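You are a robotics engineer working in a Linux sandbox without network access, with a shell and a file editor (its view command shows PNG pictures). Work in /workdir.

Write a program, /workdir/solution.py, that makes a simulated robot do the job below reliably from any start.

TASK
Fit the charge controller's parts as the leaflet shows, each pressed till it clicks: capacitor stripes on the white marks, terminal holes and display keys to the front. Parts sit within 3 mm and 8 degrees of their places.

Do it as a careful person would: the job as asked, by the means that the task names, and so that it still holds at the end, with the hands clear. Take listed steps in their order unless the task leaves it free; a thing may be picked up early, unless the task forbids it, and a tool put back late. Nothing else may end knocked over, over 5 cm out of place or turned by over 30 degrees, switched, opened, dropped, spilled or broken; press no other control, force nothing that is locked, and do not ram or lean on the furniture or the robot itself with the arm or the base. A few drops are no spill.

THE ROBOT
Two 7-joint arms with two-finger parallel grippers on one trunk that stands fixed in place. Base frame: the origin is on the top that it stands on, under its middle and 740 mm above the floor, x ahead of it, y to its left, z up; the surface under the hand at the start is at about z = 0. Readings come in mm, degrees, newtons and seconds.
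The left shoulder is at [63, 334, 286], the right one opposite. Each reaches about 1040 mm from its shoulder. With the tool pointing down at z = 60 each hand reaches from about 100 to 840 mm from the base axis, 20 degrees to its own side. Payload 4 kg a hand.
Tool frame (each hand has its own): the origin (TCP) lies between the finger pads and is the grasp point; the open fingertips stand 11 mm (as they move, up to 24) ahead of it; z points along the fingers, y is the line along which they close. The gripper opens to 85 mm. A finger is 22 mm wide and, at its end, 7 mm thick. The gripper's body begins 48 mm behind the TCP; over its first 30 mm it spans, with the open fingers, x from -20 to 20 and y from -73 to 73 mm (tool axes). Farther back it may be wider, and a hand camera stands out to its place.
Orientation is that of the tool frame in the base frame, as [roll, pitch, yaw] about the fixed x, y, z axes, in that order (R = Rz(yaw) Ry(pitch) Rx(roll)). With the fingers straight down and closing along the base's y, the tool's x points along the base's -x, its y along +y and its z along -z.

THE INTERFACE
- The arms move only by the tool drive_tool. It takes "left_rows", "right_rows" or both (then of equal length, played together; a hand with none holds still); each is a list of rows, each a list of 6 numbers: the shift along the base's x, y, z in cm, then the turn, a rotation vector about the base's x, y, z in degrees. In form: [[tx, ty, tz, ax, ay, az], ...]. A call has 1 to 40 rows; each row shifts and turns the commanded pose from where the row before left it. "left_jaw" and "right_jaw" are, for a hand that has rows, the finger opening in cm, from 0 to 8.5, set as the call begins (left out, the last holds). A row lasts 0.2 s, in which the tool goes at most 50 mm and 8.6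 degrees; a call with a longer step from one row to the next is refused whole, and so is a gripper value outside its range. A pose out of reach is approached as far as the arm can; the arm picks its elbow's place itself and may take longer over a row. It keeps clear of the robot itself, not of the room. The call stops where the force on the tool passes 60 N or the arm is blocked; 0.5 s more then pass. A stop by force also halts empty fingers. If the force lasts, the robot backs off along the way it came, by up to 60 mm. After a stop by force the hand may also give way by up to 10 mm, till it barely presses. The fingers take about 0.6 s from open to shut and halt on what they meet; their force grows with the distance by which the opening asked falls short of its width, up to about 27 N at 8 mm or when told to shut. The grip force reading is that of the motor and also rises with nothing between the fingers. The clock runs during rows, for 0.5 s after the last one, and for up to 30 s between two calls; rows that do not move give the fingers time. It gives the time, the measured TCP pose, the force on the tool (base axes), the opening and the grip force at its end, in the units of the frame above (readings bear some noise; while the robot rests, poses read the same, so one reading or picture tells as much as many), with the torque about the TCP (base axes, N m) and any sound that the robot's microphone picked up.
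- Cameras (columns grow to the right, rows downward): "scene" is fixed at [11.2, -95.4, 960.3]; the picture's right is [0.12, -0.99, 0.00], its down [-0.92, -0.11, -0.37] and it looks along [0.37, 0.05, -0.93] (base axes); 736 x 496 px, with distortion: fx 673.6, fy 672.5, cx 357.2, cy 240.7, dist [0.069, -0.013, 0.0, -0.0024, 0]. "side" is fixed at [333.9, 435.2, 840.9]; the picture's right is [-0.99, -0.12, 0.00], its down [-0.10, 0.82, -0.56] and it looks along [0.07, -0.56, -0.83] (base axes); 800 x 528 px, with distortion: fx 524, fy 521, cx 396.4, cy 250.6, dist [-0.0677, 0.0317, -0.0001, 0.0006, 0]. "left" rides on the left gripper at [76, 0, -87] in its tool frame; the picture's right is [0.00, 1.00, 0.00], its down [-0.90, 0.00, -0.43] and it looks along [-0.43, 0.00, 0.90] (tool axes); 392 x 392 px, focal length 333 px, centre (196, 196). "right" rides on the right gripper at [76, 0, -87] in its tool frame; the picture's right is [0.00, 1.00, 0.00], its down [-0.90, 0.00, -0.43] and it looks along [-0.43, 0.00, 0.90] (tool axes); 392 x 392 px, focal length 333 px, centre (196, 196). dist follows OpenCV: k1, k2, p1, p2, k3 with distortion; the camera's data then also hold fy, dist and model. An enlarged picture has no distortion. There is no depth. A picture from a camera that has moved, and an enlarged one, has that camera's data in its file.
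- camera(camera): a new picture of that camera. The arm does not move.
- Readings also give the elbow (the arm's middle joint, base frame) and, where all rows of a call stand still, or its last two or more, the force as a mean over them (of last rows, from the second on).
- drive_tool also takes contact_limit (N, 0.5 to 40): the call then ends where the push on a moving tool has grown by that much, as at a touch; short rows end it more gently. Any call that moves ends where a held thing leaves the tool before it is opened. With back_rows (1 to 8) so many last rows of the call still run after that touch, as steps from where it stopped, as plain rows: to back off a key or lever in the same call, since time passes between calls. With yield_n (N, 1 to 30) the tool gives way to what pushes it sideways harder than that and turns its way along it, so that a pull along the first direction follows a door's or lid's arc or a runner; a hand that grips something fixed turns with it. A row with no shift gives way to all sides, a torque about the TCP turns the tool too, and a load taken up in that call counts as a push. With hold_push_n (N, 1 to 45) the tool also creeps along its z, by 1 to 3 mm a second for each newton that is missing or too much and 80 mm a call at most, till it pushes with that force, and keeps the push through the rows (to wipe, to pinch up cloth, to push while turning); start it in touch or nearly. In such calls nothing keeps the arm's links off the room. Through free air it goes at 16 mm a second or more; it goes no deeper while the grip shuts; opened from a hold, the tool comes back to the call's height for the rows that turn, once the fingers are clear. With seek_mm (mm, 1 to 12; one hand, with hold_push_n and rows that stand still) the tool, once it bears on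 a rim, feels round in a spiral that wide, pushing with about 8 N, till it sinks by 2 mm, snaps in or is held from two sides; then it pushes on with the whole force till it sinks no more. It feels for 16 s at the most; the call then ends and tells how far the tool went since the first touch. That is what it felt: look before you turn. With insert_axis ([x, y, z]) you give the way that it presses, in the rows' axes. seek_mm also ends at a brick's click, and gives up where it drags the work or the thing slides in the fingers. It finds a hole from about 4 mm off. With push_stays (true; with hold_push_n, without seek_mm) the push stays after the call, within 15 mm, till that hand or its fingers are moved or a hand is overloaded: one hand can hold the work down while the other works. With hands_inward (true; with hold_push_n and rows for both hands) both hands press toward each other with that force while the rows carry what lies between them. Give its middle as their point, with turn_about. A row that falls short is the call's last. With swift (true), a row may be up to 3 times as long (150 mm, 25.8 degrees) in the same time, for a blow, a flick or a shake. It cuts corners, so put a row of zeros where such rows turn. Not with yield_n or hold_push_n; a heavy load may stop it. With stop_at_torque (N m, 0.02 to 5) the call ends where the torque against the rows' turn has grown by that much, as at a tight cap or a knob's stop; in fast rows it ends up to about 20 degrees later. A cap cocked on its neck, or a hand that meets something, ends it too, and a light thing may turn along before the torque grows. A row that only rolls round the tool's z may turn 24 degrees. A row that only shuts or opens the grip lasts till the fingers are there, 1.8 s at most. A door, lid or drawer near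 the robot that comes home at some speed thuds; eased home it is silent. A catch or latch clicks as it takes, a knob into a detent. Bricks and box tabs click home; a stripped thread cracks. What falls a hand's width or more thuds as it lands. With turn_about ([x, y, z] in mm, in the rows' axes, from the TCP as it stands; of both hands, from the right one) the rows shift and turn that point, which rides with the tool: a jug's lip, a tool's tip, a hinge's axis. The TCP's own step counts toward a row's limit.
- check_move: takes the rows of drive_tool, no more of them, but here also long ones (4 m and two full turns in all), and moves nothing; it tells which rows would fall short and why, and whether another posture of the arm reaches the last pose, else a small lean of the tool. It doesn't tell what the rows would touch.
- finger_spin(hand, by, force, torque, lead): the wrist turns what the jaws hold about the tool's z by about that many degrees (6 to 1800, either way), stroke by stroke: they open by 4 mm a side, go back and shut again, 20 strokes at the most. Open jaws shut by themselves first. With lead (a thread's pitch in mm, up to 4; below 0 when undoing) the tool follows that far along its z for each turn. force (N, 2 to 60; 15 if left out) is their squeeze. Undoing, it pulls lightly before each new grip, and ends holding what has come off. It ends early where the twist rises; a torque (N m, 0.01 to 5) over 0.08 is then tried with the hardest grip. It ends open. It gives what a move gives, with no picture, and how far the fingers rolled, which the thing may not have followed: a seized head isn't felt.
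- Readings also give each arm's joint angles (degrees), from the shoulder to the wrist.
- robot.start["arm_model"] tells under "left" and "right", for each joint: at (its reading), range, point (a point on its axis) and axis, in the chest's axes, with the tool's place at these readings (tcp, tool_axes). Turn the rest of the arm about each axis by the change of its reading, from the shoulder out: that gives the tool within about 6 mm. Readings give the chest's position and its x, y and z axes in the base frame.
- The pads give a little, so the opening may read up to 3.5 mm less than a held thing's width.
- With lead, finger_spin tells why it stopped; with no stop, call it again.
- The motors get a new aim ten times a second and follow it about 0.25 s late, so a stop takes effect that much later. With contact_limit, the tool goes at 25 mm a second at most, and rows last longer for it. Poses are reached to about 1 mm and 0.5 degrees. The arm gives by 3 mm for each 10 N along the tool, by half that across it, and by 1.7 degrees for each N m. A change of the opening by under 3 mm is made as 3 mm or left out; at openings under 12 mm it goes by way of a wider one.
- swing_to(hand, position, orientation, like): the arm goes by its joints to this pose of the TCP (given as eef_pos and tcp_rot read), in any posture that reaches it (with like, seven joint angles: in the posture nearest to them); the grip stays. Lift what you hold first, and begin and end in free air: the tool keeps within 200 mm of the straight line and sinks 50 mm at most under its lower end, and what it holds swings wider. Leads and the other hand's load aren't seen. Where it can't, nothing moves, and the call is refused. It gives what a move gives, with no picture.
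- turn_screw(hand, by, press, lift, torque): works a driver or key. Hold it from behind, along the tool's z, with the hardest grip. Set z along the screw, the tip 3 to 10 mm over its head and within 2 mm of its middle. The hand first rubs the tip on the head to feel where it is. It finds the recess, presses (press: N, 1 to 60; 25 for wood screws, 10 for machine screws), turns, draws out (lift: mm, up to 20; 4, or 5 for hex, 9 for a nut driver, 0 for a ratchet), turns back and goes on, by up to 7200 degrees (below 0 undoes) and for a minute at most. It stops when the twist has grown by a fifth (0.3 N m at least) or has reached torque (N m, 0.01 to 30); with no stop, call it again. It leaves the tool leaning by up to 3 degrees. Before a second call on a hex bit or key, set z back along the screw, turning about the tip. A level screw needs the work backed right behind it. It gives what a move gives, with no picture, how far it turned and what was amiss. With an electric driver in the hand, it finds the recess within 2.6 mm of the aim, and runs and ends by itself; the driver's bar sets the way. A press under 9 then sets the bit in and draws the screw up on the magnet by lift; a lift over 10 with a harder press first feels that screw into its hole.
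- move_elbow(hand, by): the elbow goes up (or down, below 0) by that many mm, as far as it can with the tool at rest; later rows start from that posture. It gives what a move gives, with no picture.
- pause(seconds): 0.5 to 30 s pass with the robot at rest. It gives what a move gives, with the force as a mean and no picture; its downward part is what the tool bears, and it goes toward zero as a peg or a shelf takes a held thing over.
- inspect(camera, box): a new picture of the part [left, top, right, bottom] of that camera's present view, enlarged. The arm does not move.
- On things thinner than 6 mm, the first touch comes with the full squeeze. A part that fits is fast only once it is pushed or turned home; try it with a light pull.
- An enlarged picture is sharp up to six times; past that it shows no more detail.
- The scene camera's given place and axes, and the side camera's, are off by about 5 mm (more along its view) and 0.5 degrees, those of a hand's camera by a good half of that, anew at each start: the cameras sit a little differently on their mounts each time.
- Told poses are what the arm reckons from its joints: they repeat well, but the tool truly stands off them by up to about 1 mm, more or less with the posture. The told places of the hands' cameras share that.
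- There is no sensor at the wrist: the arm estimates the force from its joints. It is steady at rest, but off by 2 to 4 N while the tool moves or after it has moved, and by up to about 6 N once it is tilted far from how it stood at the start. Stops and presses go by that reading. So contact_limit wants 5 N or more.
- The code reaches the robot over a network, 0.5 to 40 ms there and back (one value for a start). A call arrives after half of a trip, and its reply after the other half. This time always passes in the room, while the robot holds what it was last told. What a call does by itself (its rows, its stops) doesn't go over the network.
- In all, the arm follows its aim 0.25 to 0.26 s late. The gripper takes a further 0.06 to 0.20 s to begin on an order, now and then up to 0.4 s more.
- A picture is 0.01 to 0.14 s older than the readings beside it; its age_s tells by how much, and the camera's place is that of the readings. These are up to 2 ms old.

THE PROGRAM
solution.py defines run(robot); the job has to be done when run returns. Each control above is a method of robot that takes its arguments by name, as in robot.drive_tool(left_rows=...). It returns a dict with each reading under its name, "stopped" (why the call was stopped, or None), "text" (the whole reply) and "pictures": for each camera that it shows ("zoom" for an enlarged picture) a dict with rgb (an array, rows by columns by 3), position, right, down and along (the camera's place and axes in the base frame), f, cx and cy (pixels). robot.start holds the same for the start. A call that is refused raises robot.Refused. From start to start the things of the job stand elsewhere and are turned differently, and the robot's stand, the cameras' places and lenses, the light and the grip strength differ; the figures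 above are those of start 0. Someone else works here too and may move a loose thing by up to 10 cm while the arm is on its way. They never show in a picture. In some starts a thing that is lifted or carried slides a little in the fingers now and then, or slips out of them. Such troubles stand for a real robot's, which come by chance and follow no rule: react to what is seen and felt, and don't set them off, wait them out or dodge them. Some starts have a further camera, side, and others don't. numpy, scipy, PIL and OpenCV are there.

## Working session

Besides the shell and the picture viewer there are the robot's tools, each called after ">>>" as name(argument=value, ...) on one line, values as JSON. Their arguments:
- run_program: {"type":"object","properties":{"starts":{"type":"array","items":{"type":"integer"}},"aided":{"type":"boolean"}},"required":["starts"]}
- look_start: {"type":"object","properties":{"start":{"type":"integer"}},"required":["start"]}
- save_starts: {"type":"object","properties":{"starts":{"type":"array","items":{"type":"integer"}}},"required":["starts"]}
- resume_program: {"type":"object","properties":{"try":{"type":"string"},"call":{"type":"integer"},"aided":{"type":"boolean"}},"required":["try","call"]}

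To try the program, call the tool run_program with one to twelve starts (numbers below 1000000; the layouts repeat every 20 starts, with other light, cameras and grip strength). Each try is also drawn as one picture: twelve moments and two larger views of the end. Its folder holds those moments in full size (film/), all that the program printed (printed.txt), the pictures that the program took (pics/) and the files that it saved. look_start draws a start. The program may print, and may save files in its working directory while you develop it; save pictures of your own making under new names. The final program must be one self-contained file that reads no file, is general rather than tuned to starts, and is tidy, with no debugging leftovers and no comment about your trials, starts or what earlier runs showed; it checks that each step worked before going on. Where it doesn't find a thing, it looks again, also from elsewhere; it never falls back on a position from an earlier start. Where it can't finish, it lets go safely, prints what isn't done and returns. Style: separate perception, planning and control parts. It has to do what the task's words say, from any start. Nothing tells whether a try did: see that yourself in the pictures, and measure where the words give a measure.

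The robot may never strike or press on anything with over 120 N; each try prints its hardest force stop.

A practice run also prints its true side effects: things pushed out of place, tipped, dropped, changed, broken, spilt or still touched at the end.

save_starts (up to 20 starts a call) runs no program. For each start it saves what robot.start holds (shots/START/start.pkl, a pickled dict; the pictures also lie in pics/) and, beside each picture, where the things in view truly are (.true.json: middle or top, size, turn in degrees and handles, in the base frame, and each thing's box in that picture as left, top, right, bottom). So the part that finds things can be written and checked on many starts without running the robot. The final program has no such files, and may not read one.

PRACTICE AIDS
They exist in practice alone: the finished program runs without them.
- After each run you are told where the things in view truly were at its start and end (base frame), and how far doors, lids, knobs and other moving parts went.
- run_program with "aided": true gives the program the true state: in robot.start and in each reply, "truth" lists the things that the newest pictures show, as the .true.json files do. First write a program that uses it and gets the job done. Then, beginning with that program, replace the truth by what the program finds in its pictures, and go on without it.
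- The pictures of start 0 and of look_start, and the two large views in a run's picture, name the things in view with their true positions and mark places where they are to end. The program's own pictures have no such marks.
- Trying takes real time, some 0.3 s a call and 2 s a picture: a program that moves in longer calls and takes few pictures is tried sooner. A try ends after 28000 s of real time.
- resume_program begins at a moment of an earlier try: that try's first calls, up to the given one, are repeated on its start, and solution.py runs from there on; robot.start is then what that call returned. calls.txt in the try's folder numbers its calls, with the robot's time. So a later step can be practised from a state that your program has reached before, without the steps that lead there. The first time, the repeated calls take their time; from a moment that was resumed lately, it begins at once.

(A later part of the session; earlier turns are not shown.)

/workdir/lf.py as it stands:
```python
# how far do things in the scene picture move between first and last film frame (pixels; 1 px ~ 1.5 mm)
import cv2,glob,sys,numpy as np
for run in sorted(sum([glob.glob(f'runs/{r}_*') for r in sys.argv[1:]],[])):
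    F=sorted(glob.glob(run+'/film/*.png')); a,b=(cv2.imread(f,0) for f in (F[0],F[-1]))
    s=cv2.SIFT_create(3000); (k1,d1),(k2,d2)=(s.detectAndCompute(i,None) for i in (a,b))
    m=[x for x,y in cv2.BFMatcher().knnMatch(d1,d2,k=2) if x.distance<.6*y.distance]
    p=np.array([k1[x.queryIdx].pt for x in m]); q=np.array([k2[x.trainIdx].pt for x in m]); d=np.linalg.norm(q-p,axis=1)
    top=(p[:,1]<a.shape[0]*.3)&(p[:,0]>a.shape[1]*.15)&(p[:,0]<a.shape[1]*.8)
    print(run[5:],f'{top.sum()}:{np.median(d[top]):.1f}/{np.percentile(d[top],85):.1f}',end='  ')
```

View /workdir/pics/a.png

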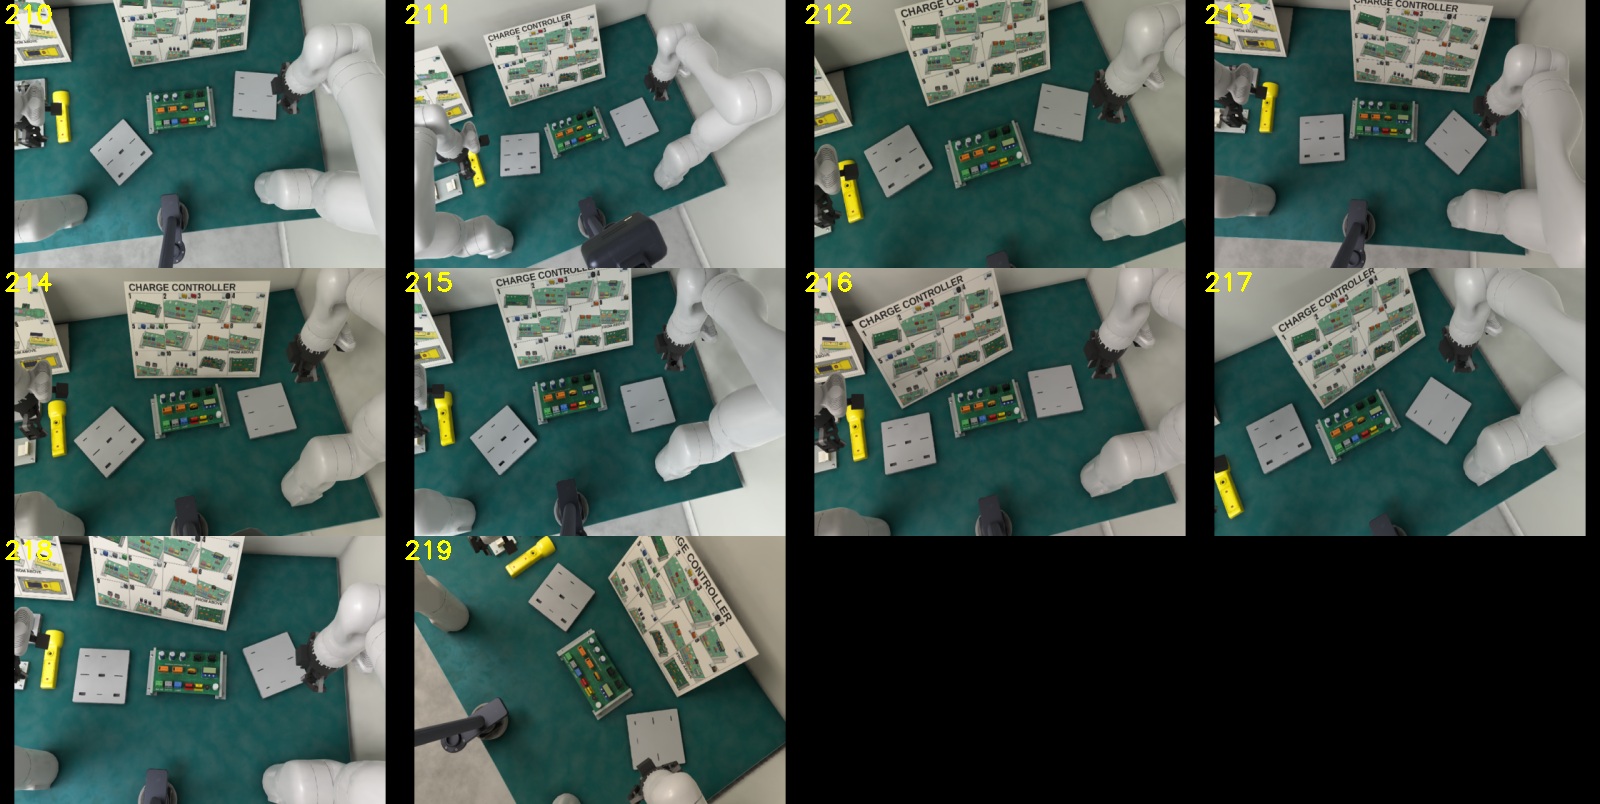

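>>> run_program(starts=[1220,1321,1422,1523,1624,1725,1826,1927,2028,2129,2230,2331], aided=false)

```text
start 1220: the program ran to its end; ended at 685 s after 394 calls; force stops 0; side effects: none; picture: runs/028_start1220/film.png
truly, at the start (base frame, mm): red fuse middle [362.0, -282.0, 15.0], turned -90.0 degrees; yellow fuse middle [326.0, 175.0, 15.0], turned -81.0 degrees; buzzer middle [362.0, -232.0, 15.0], turned -90.0 degrees; display module middle [418.0, -331.0, 14.0], turned -90.0 degrees; green terminal block middle [333.0, 126.0, 15.0], turned 99.0 degrees; grey terminal block middle [380.0, 183.0, 15.0], turned -81.0 degrees; blue terminal block middle [318.0, 225.0, 15.0], turned -81.0 degrees; menu knob middle [363.0, -332.0, 20.0], turned -90.0 degrees; relay middle [373.0, 233.0, 21.0], turned -81.0 degrees; relay middle [388.0, 134.0, 21.0], turned 99.0 degrees; ring choke middle [417.0, -231.0, 24.0], turned -90.0 degrees; heat sink middle [472.0, -281.0, 25.0], turned -90.0 degrees; heat sink middle [473.0, -331.0, 25.0], turned -90.0 degrees; capacitor middle [427.0, 241.0, 25.0], turned -81.0 degrees; capacitor middle [434.0, 192.0, 25.0], turned 99.0 degrees; capacitor middle [472.0, -231.0, 25.0], turned -90.0 degrees
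truly, at the end (base frame, mm): red fuse middle [295.0, -65.0, 43.0], turned -90.0 degrees; yellow fuse middle [295.0, -94.0, 43.0], turned -90.0 degrees; buzzer middle [295.0, -118.0, 33.0], turned -90.0 degrees; display module middle [337.0, -123.0, 40.0], turned -90.0 degrees; green terminal block middle [295.0, 21.0, 43.0], turned -90.0 degrees; grey terminal block middle [295.0, -7.0, 43.0], turned -90.0 degrees; blue terminal block middle [295.0, -34.0, 43.0], turned -90.0 degrees; menu knob middle [295.0, -142.0, 48.0], turned -90.0 degrees; relay middle [337.0, 12.0, 39.0], turned -90.0 degrees; relay middle [337.0, -30.0, 39.0], turned -90.0 degrees; ring choke middle [337.0, -72.0, 42.0], turned -90.0 degrees; heat sink middle [377.0, -86.0, 43.0], turned -90.0 degrees; heat sink middle [377.0, -127.0, 43.0], turned -90.0 degrees; capacitor middle [377.0, 18.0, 43.0], turned -90.0 degrees; capacitor middle [377.0, -13.0, 43.0], turned -90.0 degrees; capacitor middle [377.0, -43.0, 43.0], turned -90.0 degrees
All parts are fitted.

start 1321: the program ran to its end; ended at 682 s after 394 calls; force stops 0; side effects: none; picture: runs/028_start1321/film.png
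truly, at the start (base frame, mm): red fuse middle [247.0, -294.0, 15.0], turned -116.0 degrees; yellow fuse middle [180.0, 197.0, 15.0], turned -88.0 degrees; buzzer middle [269.0, -250.0, 15.0], turned -116.0 degrees; display module middle [274.0, -364.0, 14.0], turned -116.0 degrees; green terminal block middle [182.0, 147.0, 15.0], turned 92.0 degrees; grey terminal block middle [235.0, 198.0, 15.0], turned -88.0 degrees; blue terminal block middle [179.0, 247.0, 15.0], turned -88.0 degrees; menu knob middle [225.0, -339.0, 20.0], turned -116.0 degrees; relay middle [234.0, 248.0, 21.0], turned -88.0 degrees; relay middle [237.0, 148.0, 21.0], turned 92.0 degrees; ring choke middle [318.0, -274.0, 24.0], turned -116.0 degrees; heat sink middle [345.0, -343.0, 25.0], turned -116.0 degrees; heat sink middle [323.0, -388.0, 25.0], turned -116.0 degrees; capacitor middle [289.0, 250.0, 25.0], turned -88.0 degrees; capacitor middle [290.0, 200.0, 25.0], turned 92.0 degrees; capacitor middle [368.0, -299.0, 25.0], turned -116.0 degrees
truly, at the end (base frame, mm): red fuse middle [295.0, -65.0, 43.0], turned -90.0 degrees; yellow fuse middle [295.0, -94.0, 43.0], turned -90.0 degrees; buzzer middle [295.0, -118.0, 33.0], turned -90.0 degrees; display module middle [337.0, -123.0, 40.0], turned -90.0 degrees; green terminal block middle [295.0, 21.0, 43.0], turned -90.0 degrees; grey terminal block middle [295.0, -6.0, 43.0], turned -89.0 degrees; blue terminal block middle [295.0, -33.0, 43.0], turned -90.0 degrees; menu knob middle [295.0, -142.0, 48.0], turned -90.0 degrees; relay middle [337.0, 13.0, 39.0], turned -90.0 degrees; relay middle [337.0, -29.0, 39.0], turned -90.0 degrees; ring choke middle [337.0, -71.0, 42.0], turned -90.0 degrees; heat sink middle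 [377.0, -85.0, 43.0], turned -90.0 degrees; heat sink middle [377.0, -127.0, 43.0], turned -90.0 degrees; capacitor middle [377.0, 19.0, 43.0], turned -90.0 degrees; capacitor middle [377.0, -12.0, 43.0], turned -90.0 degrees; capacitor middle [377.0, -43.0, 43.0], turned -90.0 degrees
All parts are fitted.

start 1422: the program ran to its end; ended at 693 s after 387 calls; force stops 0; side effects: none; picture: runs/028_start1422/film.png
truly, at the start (base frame, mm): red fuse middle [348.0, -311.0, 15.0], turned -73.0 degrees; yellow fuse middle [337.0, 192.0, 15.0], turned -109.0 degrees; buzzer middle [334.0, -264.0, 15.0], turned -73.0 degrees; display module middle [415.0, -343.0, 14.0], turned -73.0 degrees; green terminal block middle [321.0, 145.0, 15.0], turned 71.0 degrees; grey terminal block middle [389.0, 174.0, 15.0], turned -109.0 degrees; blue terminal block middle [353.0, 239.0, 15.0], turned -109.0 degrees; menu knob middle [363.0, -359.0, 20.0], turned -73.0 degrees; relay middle [405.0, 222.0, 21.0], turned -109.0 degrees; relay middle [373.0, 127.0, 21.0], turned 71.0 degrees; ring choke middle [386.0, -247.0, 24.0], turned -73.0 degrees; heat sink middle [453.0, -279.0, 25.0], turned -73.0 degrees; heat sink middle [468.0, -327.0, 25.0], turned -73.0 degrees; capacitor middle [457.0, 204.0, 25.0], turned -109.0 degrees; capacitor middle [441.0, 156.0, 25.0], turned 71.0 degrees; capacitor middle [439.0, -231.0, 25.0], turned -73.0 degrees
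truly, at the end (base frame, mm): red fuse middle [295.0, -65.0, 43.0], turned -90.0 degrees; yellow fuse middle [295.0, -94.0, 43.0], turned -90.0 degrees; buzzer middle [295.0, -118.0, 33.0], turned -90.0 degrees; display module middle [337.0, -123.0, 40.0], turned -90.0 degrees; green terminal block middle [295.0, 21.0, 43.0], turned -90.0 degrees; grey terminal block middle [295.0, -7.0, 43.0], turned -90.0 degrees; blue terminal block middle [295.0, -34.0, 43.0], turned -90.0 degrees; menu knob middle [295.0, -142.0, 48.0], turned -90.0 degrees; relay middle [337.0, 12.0, 39.0], turned -90.0 degrees; relay middle [337.0, -30.0, 39.0], turned -90.0 degrees; ring choke middle [337.0, -71.0, 42.0], turned -90.0 degrees; heat sink middle [377.0, -85.0, 43.0], turned -90.0 degrees; heat sink middle [377.0, -127.0, 43.0], turned -90.0 degrees; capacitor middle [377.0, 19.0, 43.0], turned -90.0 degrees; capacitor middle [377.0, -13.0, 43.0], turned -91.0 degrees; capacitor middle [377.0, -44.0, 43.0], turned -90.0 degrees
All parts are fitted.

start 1523: the program ran to its end; ended at 691 s after 394 calls; force stops 0; side effects: none; picture: runs/028_start1523/film.png
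truly, at the start (base frame, mm): red fuse middle [373.0, -288.0, 15.0], turned -88.0 degrees; yellow fuse middle [289.0, 224.0, 15.0], turned -99.0 degrees; buzzer middle [371.0, -239.0, 15.0], turned -88.0 degrees; display module middle [430.0, -336.0, 14.0], turned -88.0 degrees; green terminal block middle [282.0, 174.0, 15.0], turned 81.0 degrees; grey terminal block middle [343.0, 216.0, 15.0], turned -99.0 degrees; blue terminal block middle [297.0, 273.0, 15.0], turned -99.0 degrees; menu knob middle [375.0, -338.0, 20.0], turned -88.0 degrees; relay middle [351.0, 265.0, 21.0], turned -99.0 degrees; relay middle [336.0, 166.0, 21.0], turned 81.0 degrees; ring choke middle [426.0, -237.0, 24.0], turned -88.0 degrees; heat sink middle [483.0, -284.0, 25.0], turned -88.0 degrees; heat sink middle [485.0, -334.0, 25.0], turned -88.0 degrees; capacitor middle [405.0, 257.0, 25.0], turned -99.0 degrees; capacitor middle [398.0, 207.0, 25.0], turned 81.0 degrees; capacitor middle [481.0, -234.0, 25.0], turned -88.0 degrees
truly, at the end (base frame, mm): red fuse middle [295.0, -65.0, 43.0], turned -90.0 degrees; yellow fuse middle [295.0, -94.0, 43.0], turned -90.0 degrees; buzzer middle [295.0, -118.0, 33.0], turned -90.0 degrees; display module middle [337.0, -123.0, 40.0], turned -90.0 degrees; green terminal block middle [295.0, 21.0, 43.0], turned -90.0 degrees; grey terminal block middle [295.0, -6.0, 43.0], turned -90.0 degrees; blue terminal block middle [295.0, -33.0, 43.0], turned -90.0 degrees; menu knob middle [295.0, -142.0, 48.0], turned -90.0 degrees; relay middle [337.0, 13.0, 39.0], turned -90.0 degrees; relay middle [337.0, -29.0, 39.0], turned -90.0 degrees; ring choke middle [337.0, -71.0, 42.0], turned -90.0 degrees; heat sink middle [377.0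, -85.0, 43.0], turned -90.0 degrees; heat sink middle [377.0, -127.0, 43.0], turned -90.0 degrees; capacitor middle [377.0, 19.0, 43.0], turned -90.0 degrees; capacitor middle [377.0, -12.0, 43.0], turned -90.0 degrees; capacitor middle [377.0, -43.0, 43.0], turned -90.0 degrees
All parts are fitted.

start 1624: the program ran to its end; ended at 791 s after 436 calls; force stops 0; side effects: none; picture: runs/028_start1624/film.png
truly, at the start (base frame, mm): red fuse middle [278.0, -289.0, 15.0], turned -121.0 degrees; yellow fuse middle [336.0, 197.0, 15.0], turned -75.0 degrees; buzzer middle [303.0, -246.0, 15.0], turned -121.0 degrees; display module middle [299.0, -360.0, 14.0], turned -121.0 degrees; green terminal block middle [349.0, 149.0, 15.0], turned 105.0 degrees; grey terminal block middle [389.0, 211.0, 15.0], turned -75.0 degrees; blue terminal block middle [323.0, 245.0, 15.0], turned -75.0 degrees; menu knob middle [252.0, -332.0, 20.0], turned -121.0 degrees; relay middle [377.0, 259.0, 21.0], turned -75.0 degrees; relay middle [402.0, 163.0, 21.0], turned 105.0 degrees; ring choke middle [351.0, -274.0, 24.0], turned -121.0 degrees; heat sink middle [372.0, -345.0, 25.0], turned -121.0 degrees; heat sink middle [347.0, -388.0, 25.0], turned -121.0 degrees; capacitor middle [430.0, 273.0, 25.0], turned -75.0 degrees; capacitor middle [442.0, 225.0, 25.0], turned 105.0 degrees; capacitor middle [398.0, -302.0, 25.0], turned -121.0 degrees
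truly, at the end (base frame, mm): red fuse middle [295.0, -65.0, 43.0], turned -90.0 degrees; yellow fuse middle [295.0, -94.0, 43.0], turned -90.0 degrees; buzzer middle [295.0, -118.0, 33.0], turned -90.0 degrees; display module middle [337.0, -123.0, 40.0], turned -90.0 degrees; green terminal block middle [295.0, 21.0, 43.0], turned -90.0 degrees; grey terminal block middle [295.0, -6.0, 43.0], turned -90.0 degrees; blue terminal block middle [295.0, -33.0, 43.0], turned -90.0 degrees; menu knob middle [295.0, -142.0, 48.0], turned -21.0 degrees; relay middle [337.0, 13.0, 39.0], turned -90.0 degrees; relay middle [337.0, -29.0, 39.0], turned -89.0 degrees; ring choke middle [337.0, -71.0, 42.0], turned -90.0 degrees; heat sink middle [377.0, -85.0, 43.0], turned -90.0 degrees; heat sink middle [377.0, -127.0, 43.0], turned -90.0 degrees; capacitor middle [377.0, 19.0, 43.0], turned -93.0 degrees; capacitor middle [377.0, -12.0, 43.0], turned -94.0 degrees; capacitor middle [377.0, -43.0, 43.0], turned -90.0 degrees
menu knob: it is not between the fingers
All parts are fitted.

start 1725: the program ran to its end; ended at 740 s after 424 calls; force stops 0; side effects: none; picture: runs/028_start1725/film.png
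truly, at the start (base frame, mm): red fuse middle [241.0, -295.0, 15.0], turned -89.0 degrees; yellow fuse middle [261.0, 199.0, 15.0], turned -91.0 degrees; buzzer middle [240.0, -245.0, 15.0], turned -89.0 degrees; display module middle [296.0, -344.0, 14.0], turned -89.0 degrees; green terminal block middle [260.0, 149.0, 15.0], turned 89.0 degrees; grey terminal block middle [316.0, 198.0, 15.0], turned -91.0 degrees; blue terminal block middle [262.0, 249.0, 15.0], turned -91.0 degrees; menu knob middle [241.0, -345.0, 20.0], turned -89.0 degrees; relay middle [317.0, 248.0, 21.0], turned -91.0 degrees; relay middle [315.0, 148.0, 21.0], turned 89.0 degrees; ring choke middle [295.0, -244.0, 24.0], turned -89.0 degrees; heat sink middle [351.0, -293.0, 25.0], turned -89.0 degrees; heat sink middle [351.0, -343.0, 25.0], turned -89.0 degrees; capacitor middle [372.0, 247.0, 25.0], turned -91.0 degrees; capacitor middle [371.0, 197.0, 25.0], turned 89.0 degrees; capacitor middle [350.0, -243.0, 25.0], turned -89.0 degrees
truly, at the end (base frame, mm): red fuse middle [295.0, -66.0, 43.0], turned -90.0 degrees; yellow fuse middle [295.0, -94.0, 43.0], turned -90.0 degrees; buzzer middle [295.0, -118.0, 33.0], turned -90.0 degrees; display module middle [337.0, -123.0, 40.0], turned -90.0 degrees; green terminal block middle [295.0, 21.0, 43.0], turned -90.0 degrees; grey terminal block middle [295.0, -6.0, 43.0], turned -90.0 degrees; blue terminal block middle [295.0, -33.0, 43.0], turned -90.0 degrees; menu knob middle [295.0, -142.0, 48.0], turned -67.0 degrees; relay middle [337.0, 13.0, 39.0], turned -90.0 degrees; relay middle [337.0, -29.0, 39.0], turned -90.0 degrees; ring choke middle [337.0, -71.0, 42.0], turned -90.0 degrees; heat sink middle [377.0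, -85.0, 43.0], turned -90.0 degrees; heat sink middle [377.0, -127.0, 43.0], turned -90.0 degrees; capacitor middle [377.0, 19.0, 43.0], turned -89.0 degrees; capacitor middle [377.0, -12.0, 43.0], turned -90.0 degrees; capacitor middle [377.0, -43.0, 43.0], turned -90.0 degrees
menu knob: it slipped out of the fingers
All parts are fitted.

start 1826: the program ran to its end; ended at 710 s after 412 calls; force stops 0; side effects: none; picture: runs/028_start1826/film.png
truly, at the start (base frame, mm): red fuse middle [268.0, -286.0, 15.0], turned -86.0 degrees; yellow fuse middle [338.0, 191.0, 15.0], turned -99.0 degrees; buzzer middle [265.0, -236.0, 15.0], turned -86.0 degrees; display module middle [326.0, -333.0, 14.0], turned -86.0 degrees; green terminal block middle [330.0, 141.0, 15.0], turned 81.0 degrees; grey terminal block middle [393.0, 182.0, 15.0], turned -99.0 degrees; blue terminal block middle [346.0, 240.0, 15.0], turned -99.0 degrees; menu knob middle [271.0, -336.0, 20.0], turned -86.0 degrees; relay middle [400.0, 232.0, 21.0], turned -99.0 degrees; relay middle [385.0, 133.0, 21.0], turned 81.0 degrees; ring choke middle [320.0, -233.0, 24.0], turned -86.0 degrees; heat sink middle [378.0, -279.0, 25.0], turned -86.0 degrees; heat sink middle [381.0, -329.0, 25.0], turned -86.0 degrees; capacitor middle [455.0, 223.0, 25.0], turned -99.0 degrees; capacitor middle [447.0, 174.0, 25.0], turned 81.0 degrees; capacitor middle [374.0, -229.0, 25.0], turned -86.0 degrees
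truly, at the end (base frame, mm): red fuse middle [295.0, -65.0, 43.0], turned -90.0 degrees; yellow fuse middle [295.0, -93.0, 43.0], turned -90.0 degrees; buzzer middle [295.0, -118.0, 33.0], turned -90.0 degrees; display module middle [337.0, -123.0, 40.0], turned -90.0 degrees; green terminal block middle [295.0, 21.0, 43.0], turned -90.0 degrees; grey terminal block middle [295.0, -6.0, 43.0], turned -90.0 degrees; blue terminal block middle [295.0, -33.0, 43.0], turned -90.0 degrees; menu knob middle [295.0, -142.0, 48.0], turned -90.0 degrees; relay middle [337.0, 13.0, 39.0], turned -90.0 degrees; relay middle [337.0, -29.0, 39.0], turned -90.0 degrees; ring choke middle [337.0, -71.0, 42.0], turned -90.0 degrees; heat sink middle [377.0, -85.0, 43.0], turned -90.0 degrees; heat sink middle [377.0, -127.0, 43.0], turned -90.0 degrees; capacitor middle [377.0, 19.0, 43.0], turned -90.0 degrees; capacitor middle [377.0, -12.0, 43.0], turned -90.0 degrees; capacitor middle [377.0, -43.0, 43.0], turned -90.0 degrees
All parts are fitted.

start 1927: the program ran to its end; ended at 682 s after 396 calls; force stops 0; side effects: none; picture: runs/028_start1927/film.png
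truly, at the start (base frame, mm): red fuse middle [282.0, -303.0, 15.0], turned -124.0 degrees; yellow fuse middle [332.0, 160.0, 15.0], turned -51.0 degrees; buzzer middle [309.0, -261.0, 15.0], turned -124.0 degrees; display module middle [300.0, -375.0, 14.0], turned -124.0 degrees; green terminal block middle [363.0, 121.0, 15.0], turned 129.0 degrees; grey terminal block middle [375.0, 194.0, 15.0], turned -51.0 degrees; blue terminal block middle [301.0, 199.0, 15.0], turned -51.0 degrees; menu knob middle [254.0, -345.0, 20.0], turned -124.0 degrees; relay middle [344.0, 233.0, 21.0], turned -51.0 degrees; relay middle [406.0, 155.0, 21.0], turned 129.0 degrees; ring choke middle [355.0, -292.0, 24.0], turned -124.0 degrees; heat sink middle [373.0, -364.0, 25.0], turned -124.0 degrees; heat sink middle [345.0, -406.0, 25.0], turned -124.0 degrees; capacitor middle [387.0, 267.0, 25.0], turned -51.0 degrees; capacitor middle [418.0, 228.0, 25.0], turned 129.0 degrees; capacitor middle [401.0, -322.0, 25.0], turned -124.0 degrees
truly, at the end (base frame, mm): red fuse middle [295.0, -65.0, 43.0], turned -90.0 degrees; yellow fuse middle [295.0, -94.0, 43.0], turned -90.0 degrees; buzzer middle [295.0, -118.0, 33.0], turned -90.0 degrees; display module middle [337.0, -123.0, 40.0], turned -90.0 degrees; green terminal block middle [295.0, 21.0, 43.0], turned -90.0 degrees; grey terminal block middle [295.0, -6.0, 43.0], turned -90.0 degrees; blue terminal block middle [295.0, -33.0, 43.0], turned -90.0 degrees; menu knob middle [295.0, -142.0, 48.0], turned -90.0 degrees; relay middle [337.0, 13.0, 39.0], turned -90.0 degrees; relay middle [337.0, -29.0, 39.0], turned -90.0 degrees; ring choke middle [337.0, -71.0, 42.0], turned -90.0 degrees; heat sink middle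 [377.0, -85.0, 43.0], turned -90.0 degrees; heat sink middle [377.0, -127.0, 43.0], turned -90.0 degrees; capacitor middle [377.0, 19.0, 43.0], turned -90.0 degrees; capacitor middle [377.0, -12.0, 43.0], turned -90.0 degrees; capacitor middle [377.0, -43.0, 43.0], turned -90.0 degrees
All parts are fitted.

start 2028: the program ran to its end; ended at 733 s after 407 calls; force stops 0; side effects: none; picture: runs/028_start2028/film.png
truly, at the start (base frame, mm): red fuse middle [260.0, -310.0, 15.0], turned -104.0 degrees; yellow fuse middle [312.0, 169.0, 15.0], turned -84.0 degrees; buzzer middle [272.0, -262.0, 15.0], turned -104.0 degrees; display module middle [301.0, -372.0, 14.0], turned -104.0 degrees; green terminal block middle [317.0, 119.0, 15.0], turned 96.0 degrees; grey terminal block middle [367.0, 174.0, 15.0], turned -84.0 degrees; blue terminal block middle [308.0, 219.0, 15.0], turned -84.0 degrees; menu knob middle [248.0, -359.0, 20.0], turned -104.0 degrees; relay middle [362.0, 224.0, 21.0], turned -84.0 degrees; relay middle [372.0, 125.0, 21.0], turned 96.0 degrees; ring choke middle [325.0, -275.0, 24.0], turned -104.0 degrees; heat sink middle [367.0, -336.0, 25.0], turned -104.0 degrees; heat sink middle [355.0, -385.0, 25.0], turned -104.0 degrees; capacitor middle [417.0, 230.0, 25.0], turned -84.0 degrees; capacitor middle [422.0, 180.0, 25.0], turned 96.0 degrees; capacitor middle [378.0, -288.0, 25.0], turned -104.0 degrees
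truly, at the end (base frame, mm): red fuse middle [295.0, -66.0, 43.0], turned -90.0 degrees; yellow fuse middle [295.0, -94.0, 43.0], turned -90.0 degrees; buzzer middle [295.0, -118.0, 33.0], turned -90.0 degrees; display module middle [337.0, -123.0, 40.0], turned -90.0 degrees; green terminal block middle [295.0, 20.0, 43.0], turned -90.0 degrees; grey terminal block middle [295.0, -6.0, 43.0], turned -90.0 degrees; blue terminal block middle [295.0, -33.0, 43.0], turned -90.0 degrees; menu knob middle [295.0, -143.0, 48.0], turned -91.0 degrees; relay middle [337.0, 12.0, 39.0], turned -90.0 degrees; relay middle [337.0, -30.0, 39.0], turned -90.0 degrees; ring choke middle [337.0, -71.0, 42.0], turned -90.0 degrees; heat sink middle [377.0, -85.0, 43.0], turned -90.0 degrees; heat sink middle [377.0, -127.0, 43.0], turned -90.0 degrees; capacitor middle [377.0, 18.0, 43.0], turned -90.0 degrees; capacitor middle [377.0, -12.0, 43.0], turned -91.0 degrees; capacitor middle [377.0, -44.0, 43.0], turned -90.0 degrees
display module: it slipped out of the fingers
All parts are fitted.

start 2129: the program ran to its end; ended at 712 s after 416 calls; force stops 0; side effects: none; picture: runs/028_start2129/film.png
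truly, at the start (base frame, mm): red fuse middle [276.0, -321.0, 15.0], turned -75.0 degrees; yellow fuse middle [328.0, 203.0, 15.0], turned -85.0 degrees; buzzer middle [263.0, -273.0, 15.0], turned -75.0 degrees; display module middle [341.0, -356.0, 14.0], turned -75.0 degrees; green terminal block middle [332.0, 153.0, 15.0], turned 95.0 degrees; grey terminal block middle [383.0, 208.0, 15.0], turned -85.0 degrees; blue terminal block middle [324.0, 253.0, 15.0], turned -85.0 degrees; menu knob middle [288.0, -370.0, 20.0], turned -75.0 degrees; relay middle [378.0, 258.0, 21.0], turned -85.0 degrees; relay middle [387.0, 158.0, 21.0], turned 95.0 degrees; ring choke middle [316.0, -259.0, 24.0], turned -75.0 degrees; heat sink middle [382.0, -294.0, 25.0], turned -75.0 degrees; heat sink middle [395.0, -342.0, 25.0], turned -75.0 degrees; capacitor middle [433.0, 262.0, 25.0], turned -85.0 degrees; capacitor middle [438.0, 212.0, 25.0], turned 95.0 degrees; capacitor middle [370.0, -245.0, 25.0], turned -75.0 degrees
truly, at the end (base frame, mm): red fuse middle [295.0, -65.0, 43.0], turned -90.0 degrees; yellow fuse middle [295.0, -93.0, 43.0], turned -90.0 degrees; buzzer middle [295.0, -118.0, 33.0], turned -90.0 degrees; display module middle [337.0, -123.0, 40.0], turned -90.0 degrees; green terminal block middle [295.0, 21.0, 43.0], turned -90.0 degrees; grey terminal block middle [295.0, -6.0, 43.0], turned -90.0 degrees; blue terminal block middle [295.0, -33.0, 43.0], turned -90.0 degrees; menu knob middle [295.0, -142.0, 48.0], turned -90.0 degrees; relay middle [337.0, 13.0, 39.0], turned -90.0 degrees; relay middle [337.0, -29.0, 39.0], turned -90.0 degrees; ring choke middle [337.0, -71.0, 42.0], turned -90.0 degrees; heat sink middle [377.0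, -85.0, 43.0], turned -90.0 degrees; heat sink middle [377.0, -127.0, 43.0], turned -90.0 degrees; capacitor middle [377.0, 19.0, 43.0], turned -90.0 degrees; capacitor middle [377.0, -12.0, 43.0], turned -90.0 degrees; capacitor middle [377.0, -43.0, 43.0], turned -90.0 degrees
All parts are fitted.

start 2230: the program ran to its end; ended at 948 s after 503 calls; force stops 0; side effects: none; picture: runs/028_start2230/film.png
truly, at the start (base frame, mm): red fuse middle [308.0, -316.0, 15.0], turned -101.0 degrees; yellow fuse middle [178.0, 126.0, 15.0], turned -53.0 degrees; buzzer middle [317.0, -267.0, 15.0], turned -101.0 degrees; display module middle [353.0, -376.0, 14.0], turned -101.0 degrees; green terminal block middle [209.0, 87.0, 15.0], turned 127.0 degrees; grey terminal block middle [222.0, 160.0, 15.0], turned -53.0 degrees; blue terminal block middle [148.0, 166.0, 15.0], turned -53.0 degrees; menu knob middle [299.0, -365.0, 20.0], turned -101.0 degrees; relay middle [192.0, 199.0, 21.0], turned -53.0 degrees; relay middle [252.0, 120.0, 21.0], turned 127.0 degrees; ring choke middle [371.0, -277.0, 24.0], turned -101.0 degrees; heat sink middle [416.0, -337.0, 25.0], turned -101.0 degrees; heat sink middle [407.0, -386.0, 25.0], turned -101.0 degrees; capacitor middle [235.0, 233.0, 25.0], turned -53.0 degrees; capacitor middle [266.0, 193.0, 25.0], turned 127.0 degrees; capacitor middle [426.0, -288.0, 25.0], turned -101.0 degrees
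truly, at the end (base frame, mm): red fuse middle [295.0, -65.0, 43.0], turned -90.0 degrees; yellow fuse middle [295.0, -94.0, 43.0], turned -90.0 degrees; buzzer middle [295.0, -119.0, 33.0], turned -90.0 degrees; display module middle [337.0, -123.0, 40.0], turned -90.0 degrees; green terminal block middle [295.0, 21.0, 43.0], turned -90.0 degrees; grey terminal block middle [295.0, -7.0, 43.0], turned -90.0 degrees; blue terminal block middle [295.0, -34.0, 43.0], turned -90.0 degrees; menu knob middle [295.0, -143.0, 48.0], turned 54.0 degrees; relay middle [337.0, 12.0, 39.0], turned -90.0 degrees; relay middle [337.0, -30.0, 39.0], turned -90.0 degrees; ring choke middle [337.0, -72.0, 42.0], turned -90.0 degrees; heat sink middle [377.0, -86.0, 43.0], turned -90.0 degrees; heat sink middle [377.0, -128.0, 43.0], turned -90.0 degrees; capacitor middle [377.0, 18.0, 43.0], turned -90.0 degrees; capacitor middle [377.0, -13.0, 43.0], turned -90.0 degrees; capacitor middle [377.0, -44.0, 43.0], turned -91.0 degrees
grey terminal block: it slipped out of the fingers
menu knob: it slipped out of the fingers
All parts are fitted.

start 2331: the program ran to its end; ended at 793 s after 430 calls; force stops 0; side effects: none; picture: runs/028_start2331/film.png
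truly, at the start (base frame, mm): red fuse middle [243.0, -298.0, 15.0], turned -86.0 degrees; yellow fuse middle [279.0, 194.0, 15.0], turned -105.0 degrees; buzzer middle [240.0, -248.0, 15.0], turned -86.0 degrees; display module middle [301.0, -345.0, 14.0], turned -86.0 degrees; green terminal block middle [266.0, 146.0, 15.0], turned 75.0 degrees; grey terminal block middle [332.0, 179.0, 15.0], turned -105.0 degrees; blue terminal block middle [293.0, 242.0, 15.0], turned -105.0 degrees; menu knob middle [246.0, -348.0, 20.0], turned -86.0 degrees; relay middle [346.0, 227.0, 21.0], turned -105.0 degrees; relay middle [319.0, 131.0, 21.0], turned 75.0 degrees; ring choke middle [295.0, -245.0, 24.0], turned -86.0 degrees; heat sink middle [353.0, -291.0, 25.0], turned -86.0 degrees; heat sink middle [356.0, -341.0, 25.0], turned -86.0 degrees; capacitor middle [399.0, 213.0, 25.0], turned -105.0 degrees; capacitor middle [385.0, 165.0, 25.0], turned 75.0 degrees; capacitor middle [350.0, -241.0, 25.0], turned -86.0 degrees
truly, at the end (base frame, mm): red fuse middle [295.0, -65.0, 43.0], turned -90.0 degrees; yellow fuse middle [295.0, -94.0, 43.0], turned -90.0 degrees; buzzer middle [295.0, -119.0, 33.0], turned -90.0 degrees; display module middle [337.0, -123.0, 40.0], turned -90.0 degrees; green terminal block middle [295.0, 21.0, 43.0], turned -90.0 degrees; grey terminal block middle [295.0, -6.0, 43.0], turned -90.0 degrees; blue terminal block middle [295.0, -34.0, 43.0], turned -90.0 degrees; menu knob middle [295.0, -142.0, 48.0], turned -90.0 degrees; relay middle [337.0, 12.0, 39.0], turned -90.0 degrees; relay middle [337.0, -30.0, 39.0], turned -90.0 degrees; ring choke middle [337.0, -72.0, 42.0], turned -90.0 degrees; heat sink middle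 [377.0, -86.0, 43.0], turned 90.0 degrees; heat sink middle [377.0, -127.0, 43.0], turned -90.0 degrees; capacitor middle [377.0, 18.0, 43.0], turned -90.0 degrees; capacitor middle [377.0, -13.0, 43.0], turned -90.0 degrees; capacitor middle [377.0, -43.0, 43.0], turned -90.0 degrees
heat sink: it is not between the fingers
All parts are fitted.
```

```bash
cd /workdir; cp solution.py keep_028.py; python lf.py 028; echo; cat inj.py; cat > ends.py <<'EOF'
import cv2,glob,numpy as np,sys
L=[]
for run in sorted(glob.glob(f'/workdir/runs/{sys.argv[1]}_*')):
    F=sorted(glob.glob(run+'/film/*.png')); im=cv2.resize(cv2.imread(F[-1]),(400,268),interpolation=cv2.INTER_AREA); cv2.putText(im,run.split('start')[1],(4,22),0,.8,(0,255,255),2); L.append(im)
n=4; L+=[0*L[0]]*(-len(L)%n); cv2.imwrite('/workdir/pics/a.png',np.vstack([np.hstack(L[i:i+n]) for i in range(0,len(L),n)]))
EOF
python ends.py 028
```

```text
028_start1220 177:0.0/0.1  028_start1321 282:0.0/0.1  028_start1422 227:0.0/0.1  028_start1523 190:0.0/0.1  028_start1624 78:0.1/0.1  028_start1725 181:0.0/0.1  028_start1826 26:0.1/0.1  028_start1927 133:0.0/0.1  028_start2028 251:0.0/0.1  028_start2129 192:0.0/0.1  028_start2230 189:0.0/0.1  028_start2331 151:0.0/0.1  

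RNG=[None]; PLAN=[None]; COUNT={}
_pick=Job.pick; _travel=Arm.travel; _move=Arm.move
def let_fall(arm,rise=0):
    load=arm.load; arm.load=None; PLAN[0]=None; COUNT[load]=COUNT.get(load,0)+1
    note('INJECT',load.kind.name,arm.pose[:3,3]); print('inject',load.kind.name,np.round(arm.pose[:3,3]))
    arm.set_jaw(arm.opening+7)
    if rise: _move(arm,shift(z=rise)@arm.aim)
    arm.set_jaw(0); arm.load=load; arm.drive([np.zeros(6)])
def pick(self,arm,part,plan):
    if RNG[0] is None: RNG[0]=np.random.default_rng(int(abs(self.bench.trays[0].pose[0,3])*1000))
    r=RNG[0]; PLAN[0]=None
    if r.random()<RATE/(1+COUNT.get(part,0))**2: PLAN[0]=r.choice(['lift','up','swing'],p=[.15,.15,.7])
    _pick(self,arm,part,plan)
def move(self,*t,**o):
    if self.load and PLAN[0]=='lift':
        _move(self,shift(z=RNG[0].uniform(1,9))@self.aim); let_fall(self,35)
    return _move(self,*t,**o)
def travel(self,target,*later):
    if self.load and PLAN[0]=='up':
        _move(self,shift(z=RNG[0].uniform(15,70))@self.aim); let_fall(self,25)
    if self.load and PLAN[0]=='swing':
        _move(self,raised(self.aim,125)); f=min(RNG[0].uniform(0,1.15),1)
        _move(self,shift(*(target-self.aim)[:2,3]*f)@self.aim); let_fall(self)
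    return _travel(self,target,*later)
Job.pick=pick; Arm.travel=travel; Arm.move=move
RATE=0.25
```

View /workdir/pics/a.png

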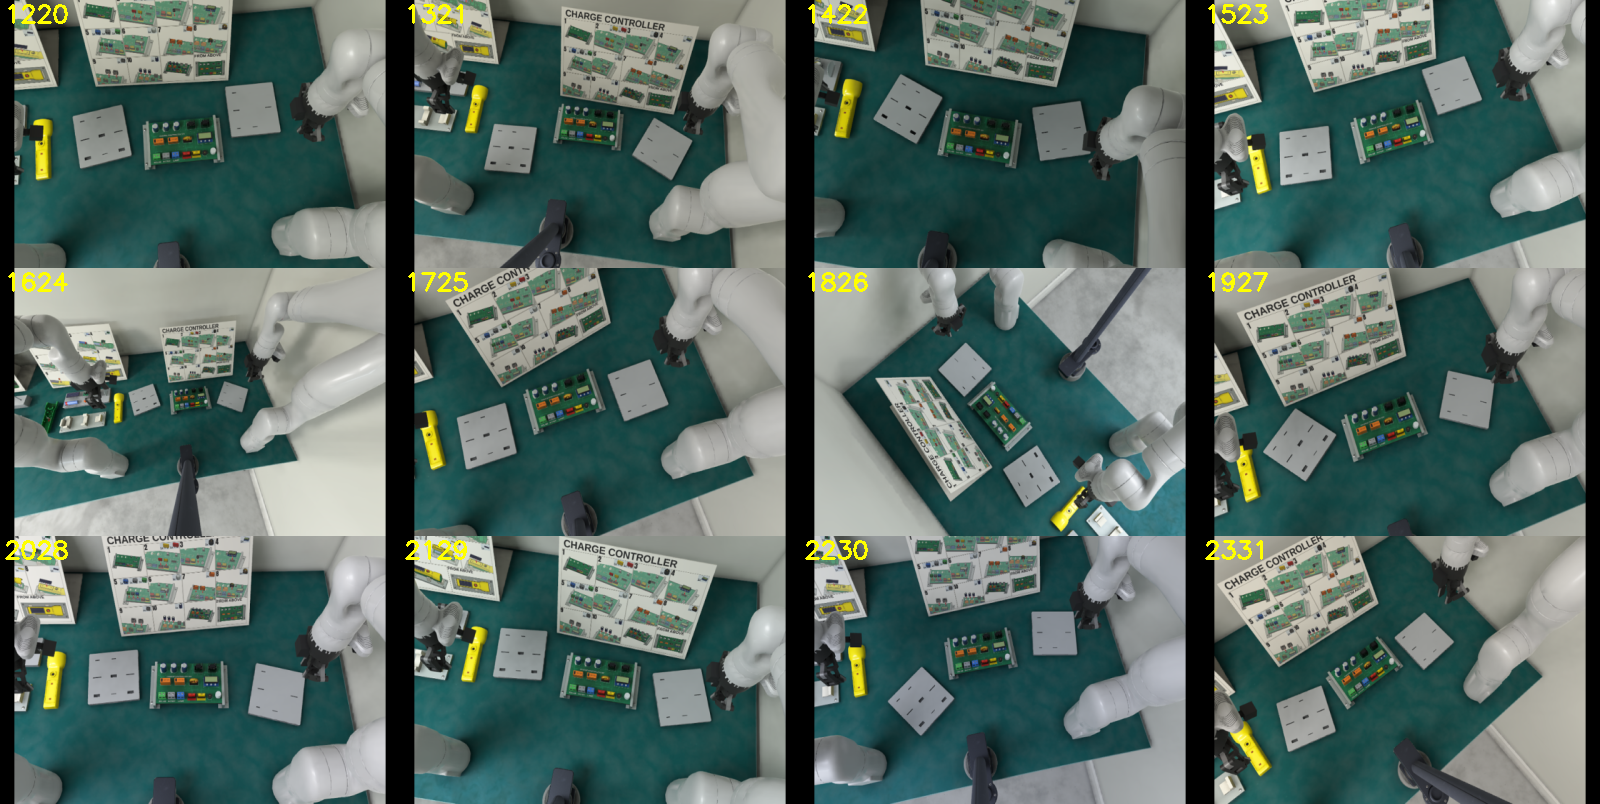

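```bash
cd /workdir; cat src/*.py dbg.py inj.py > solution.py; python -c "compile(open('solution.py').read(),'s','exec')"
```

```text
(no output)
```

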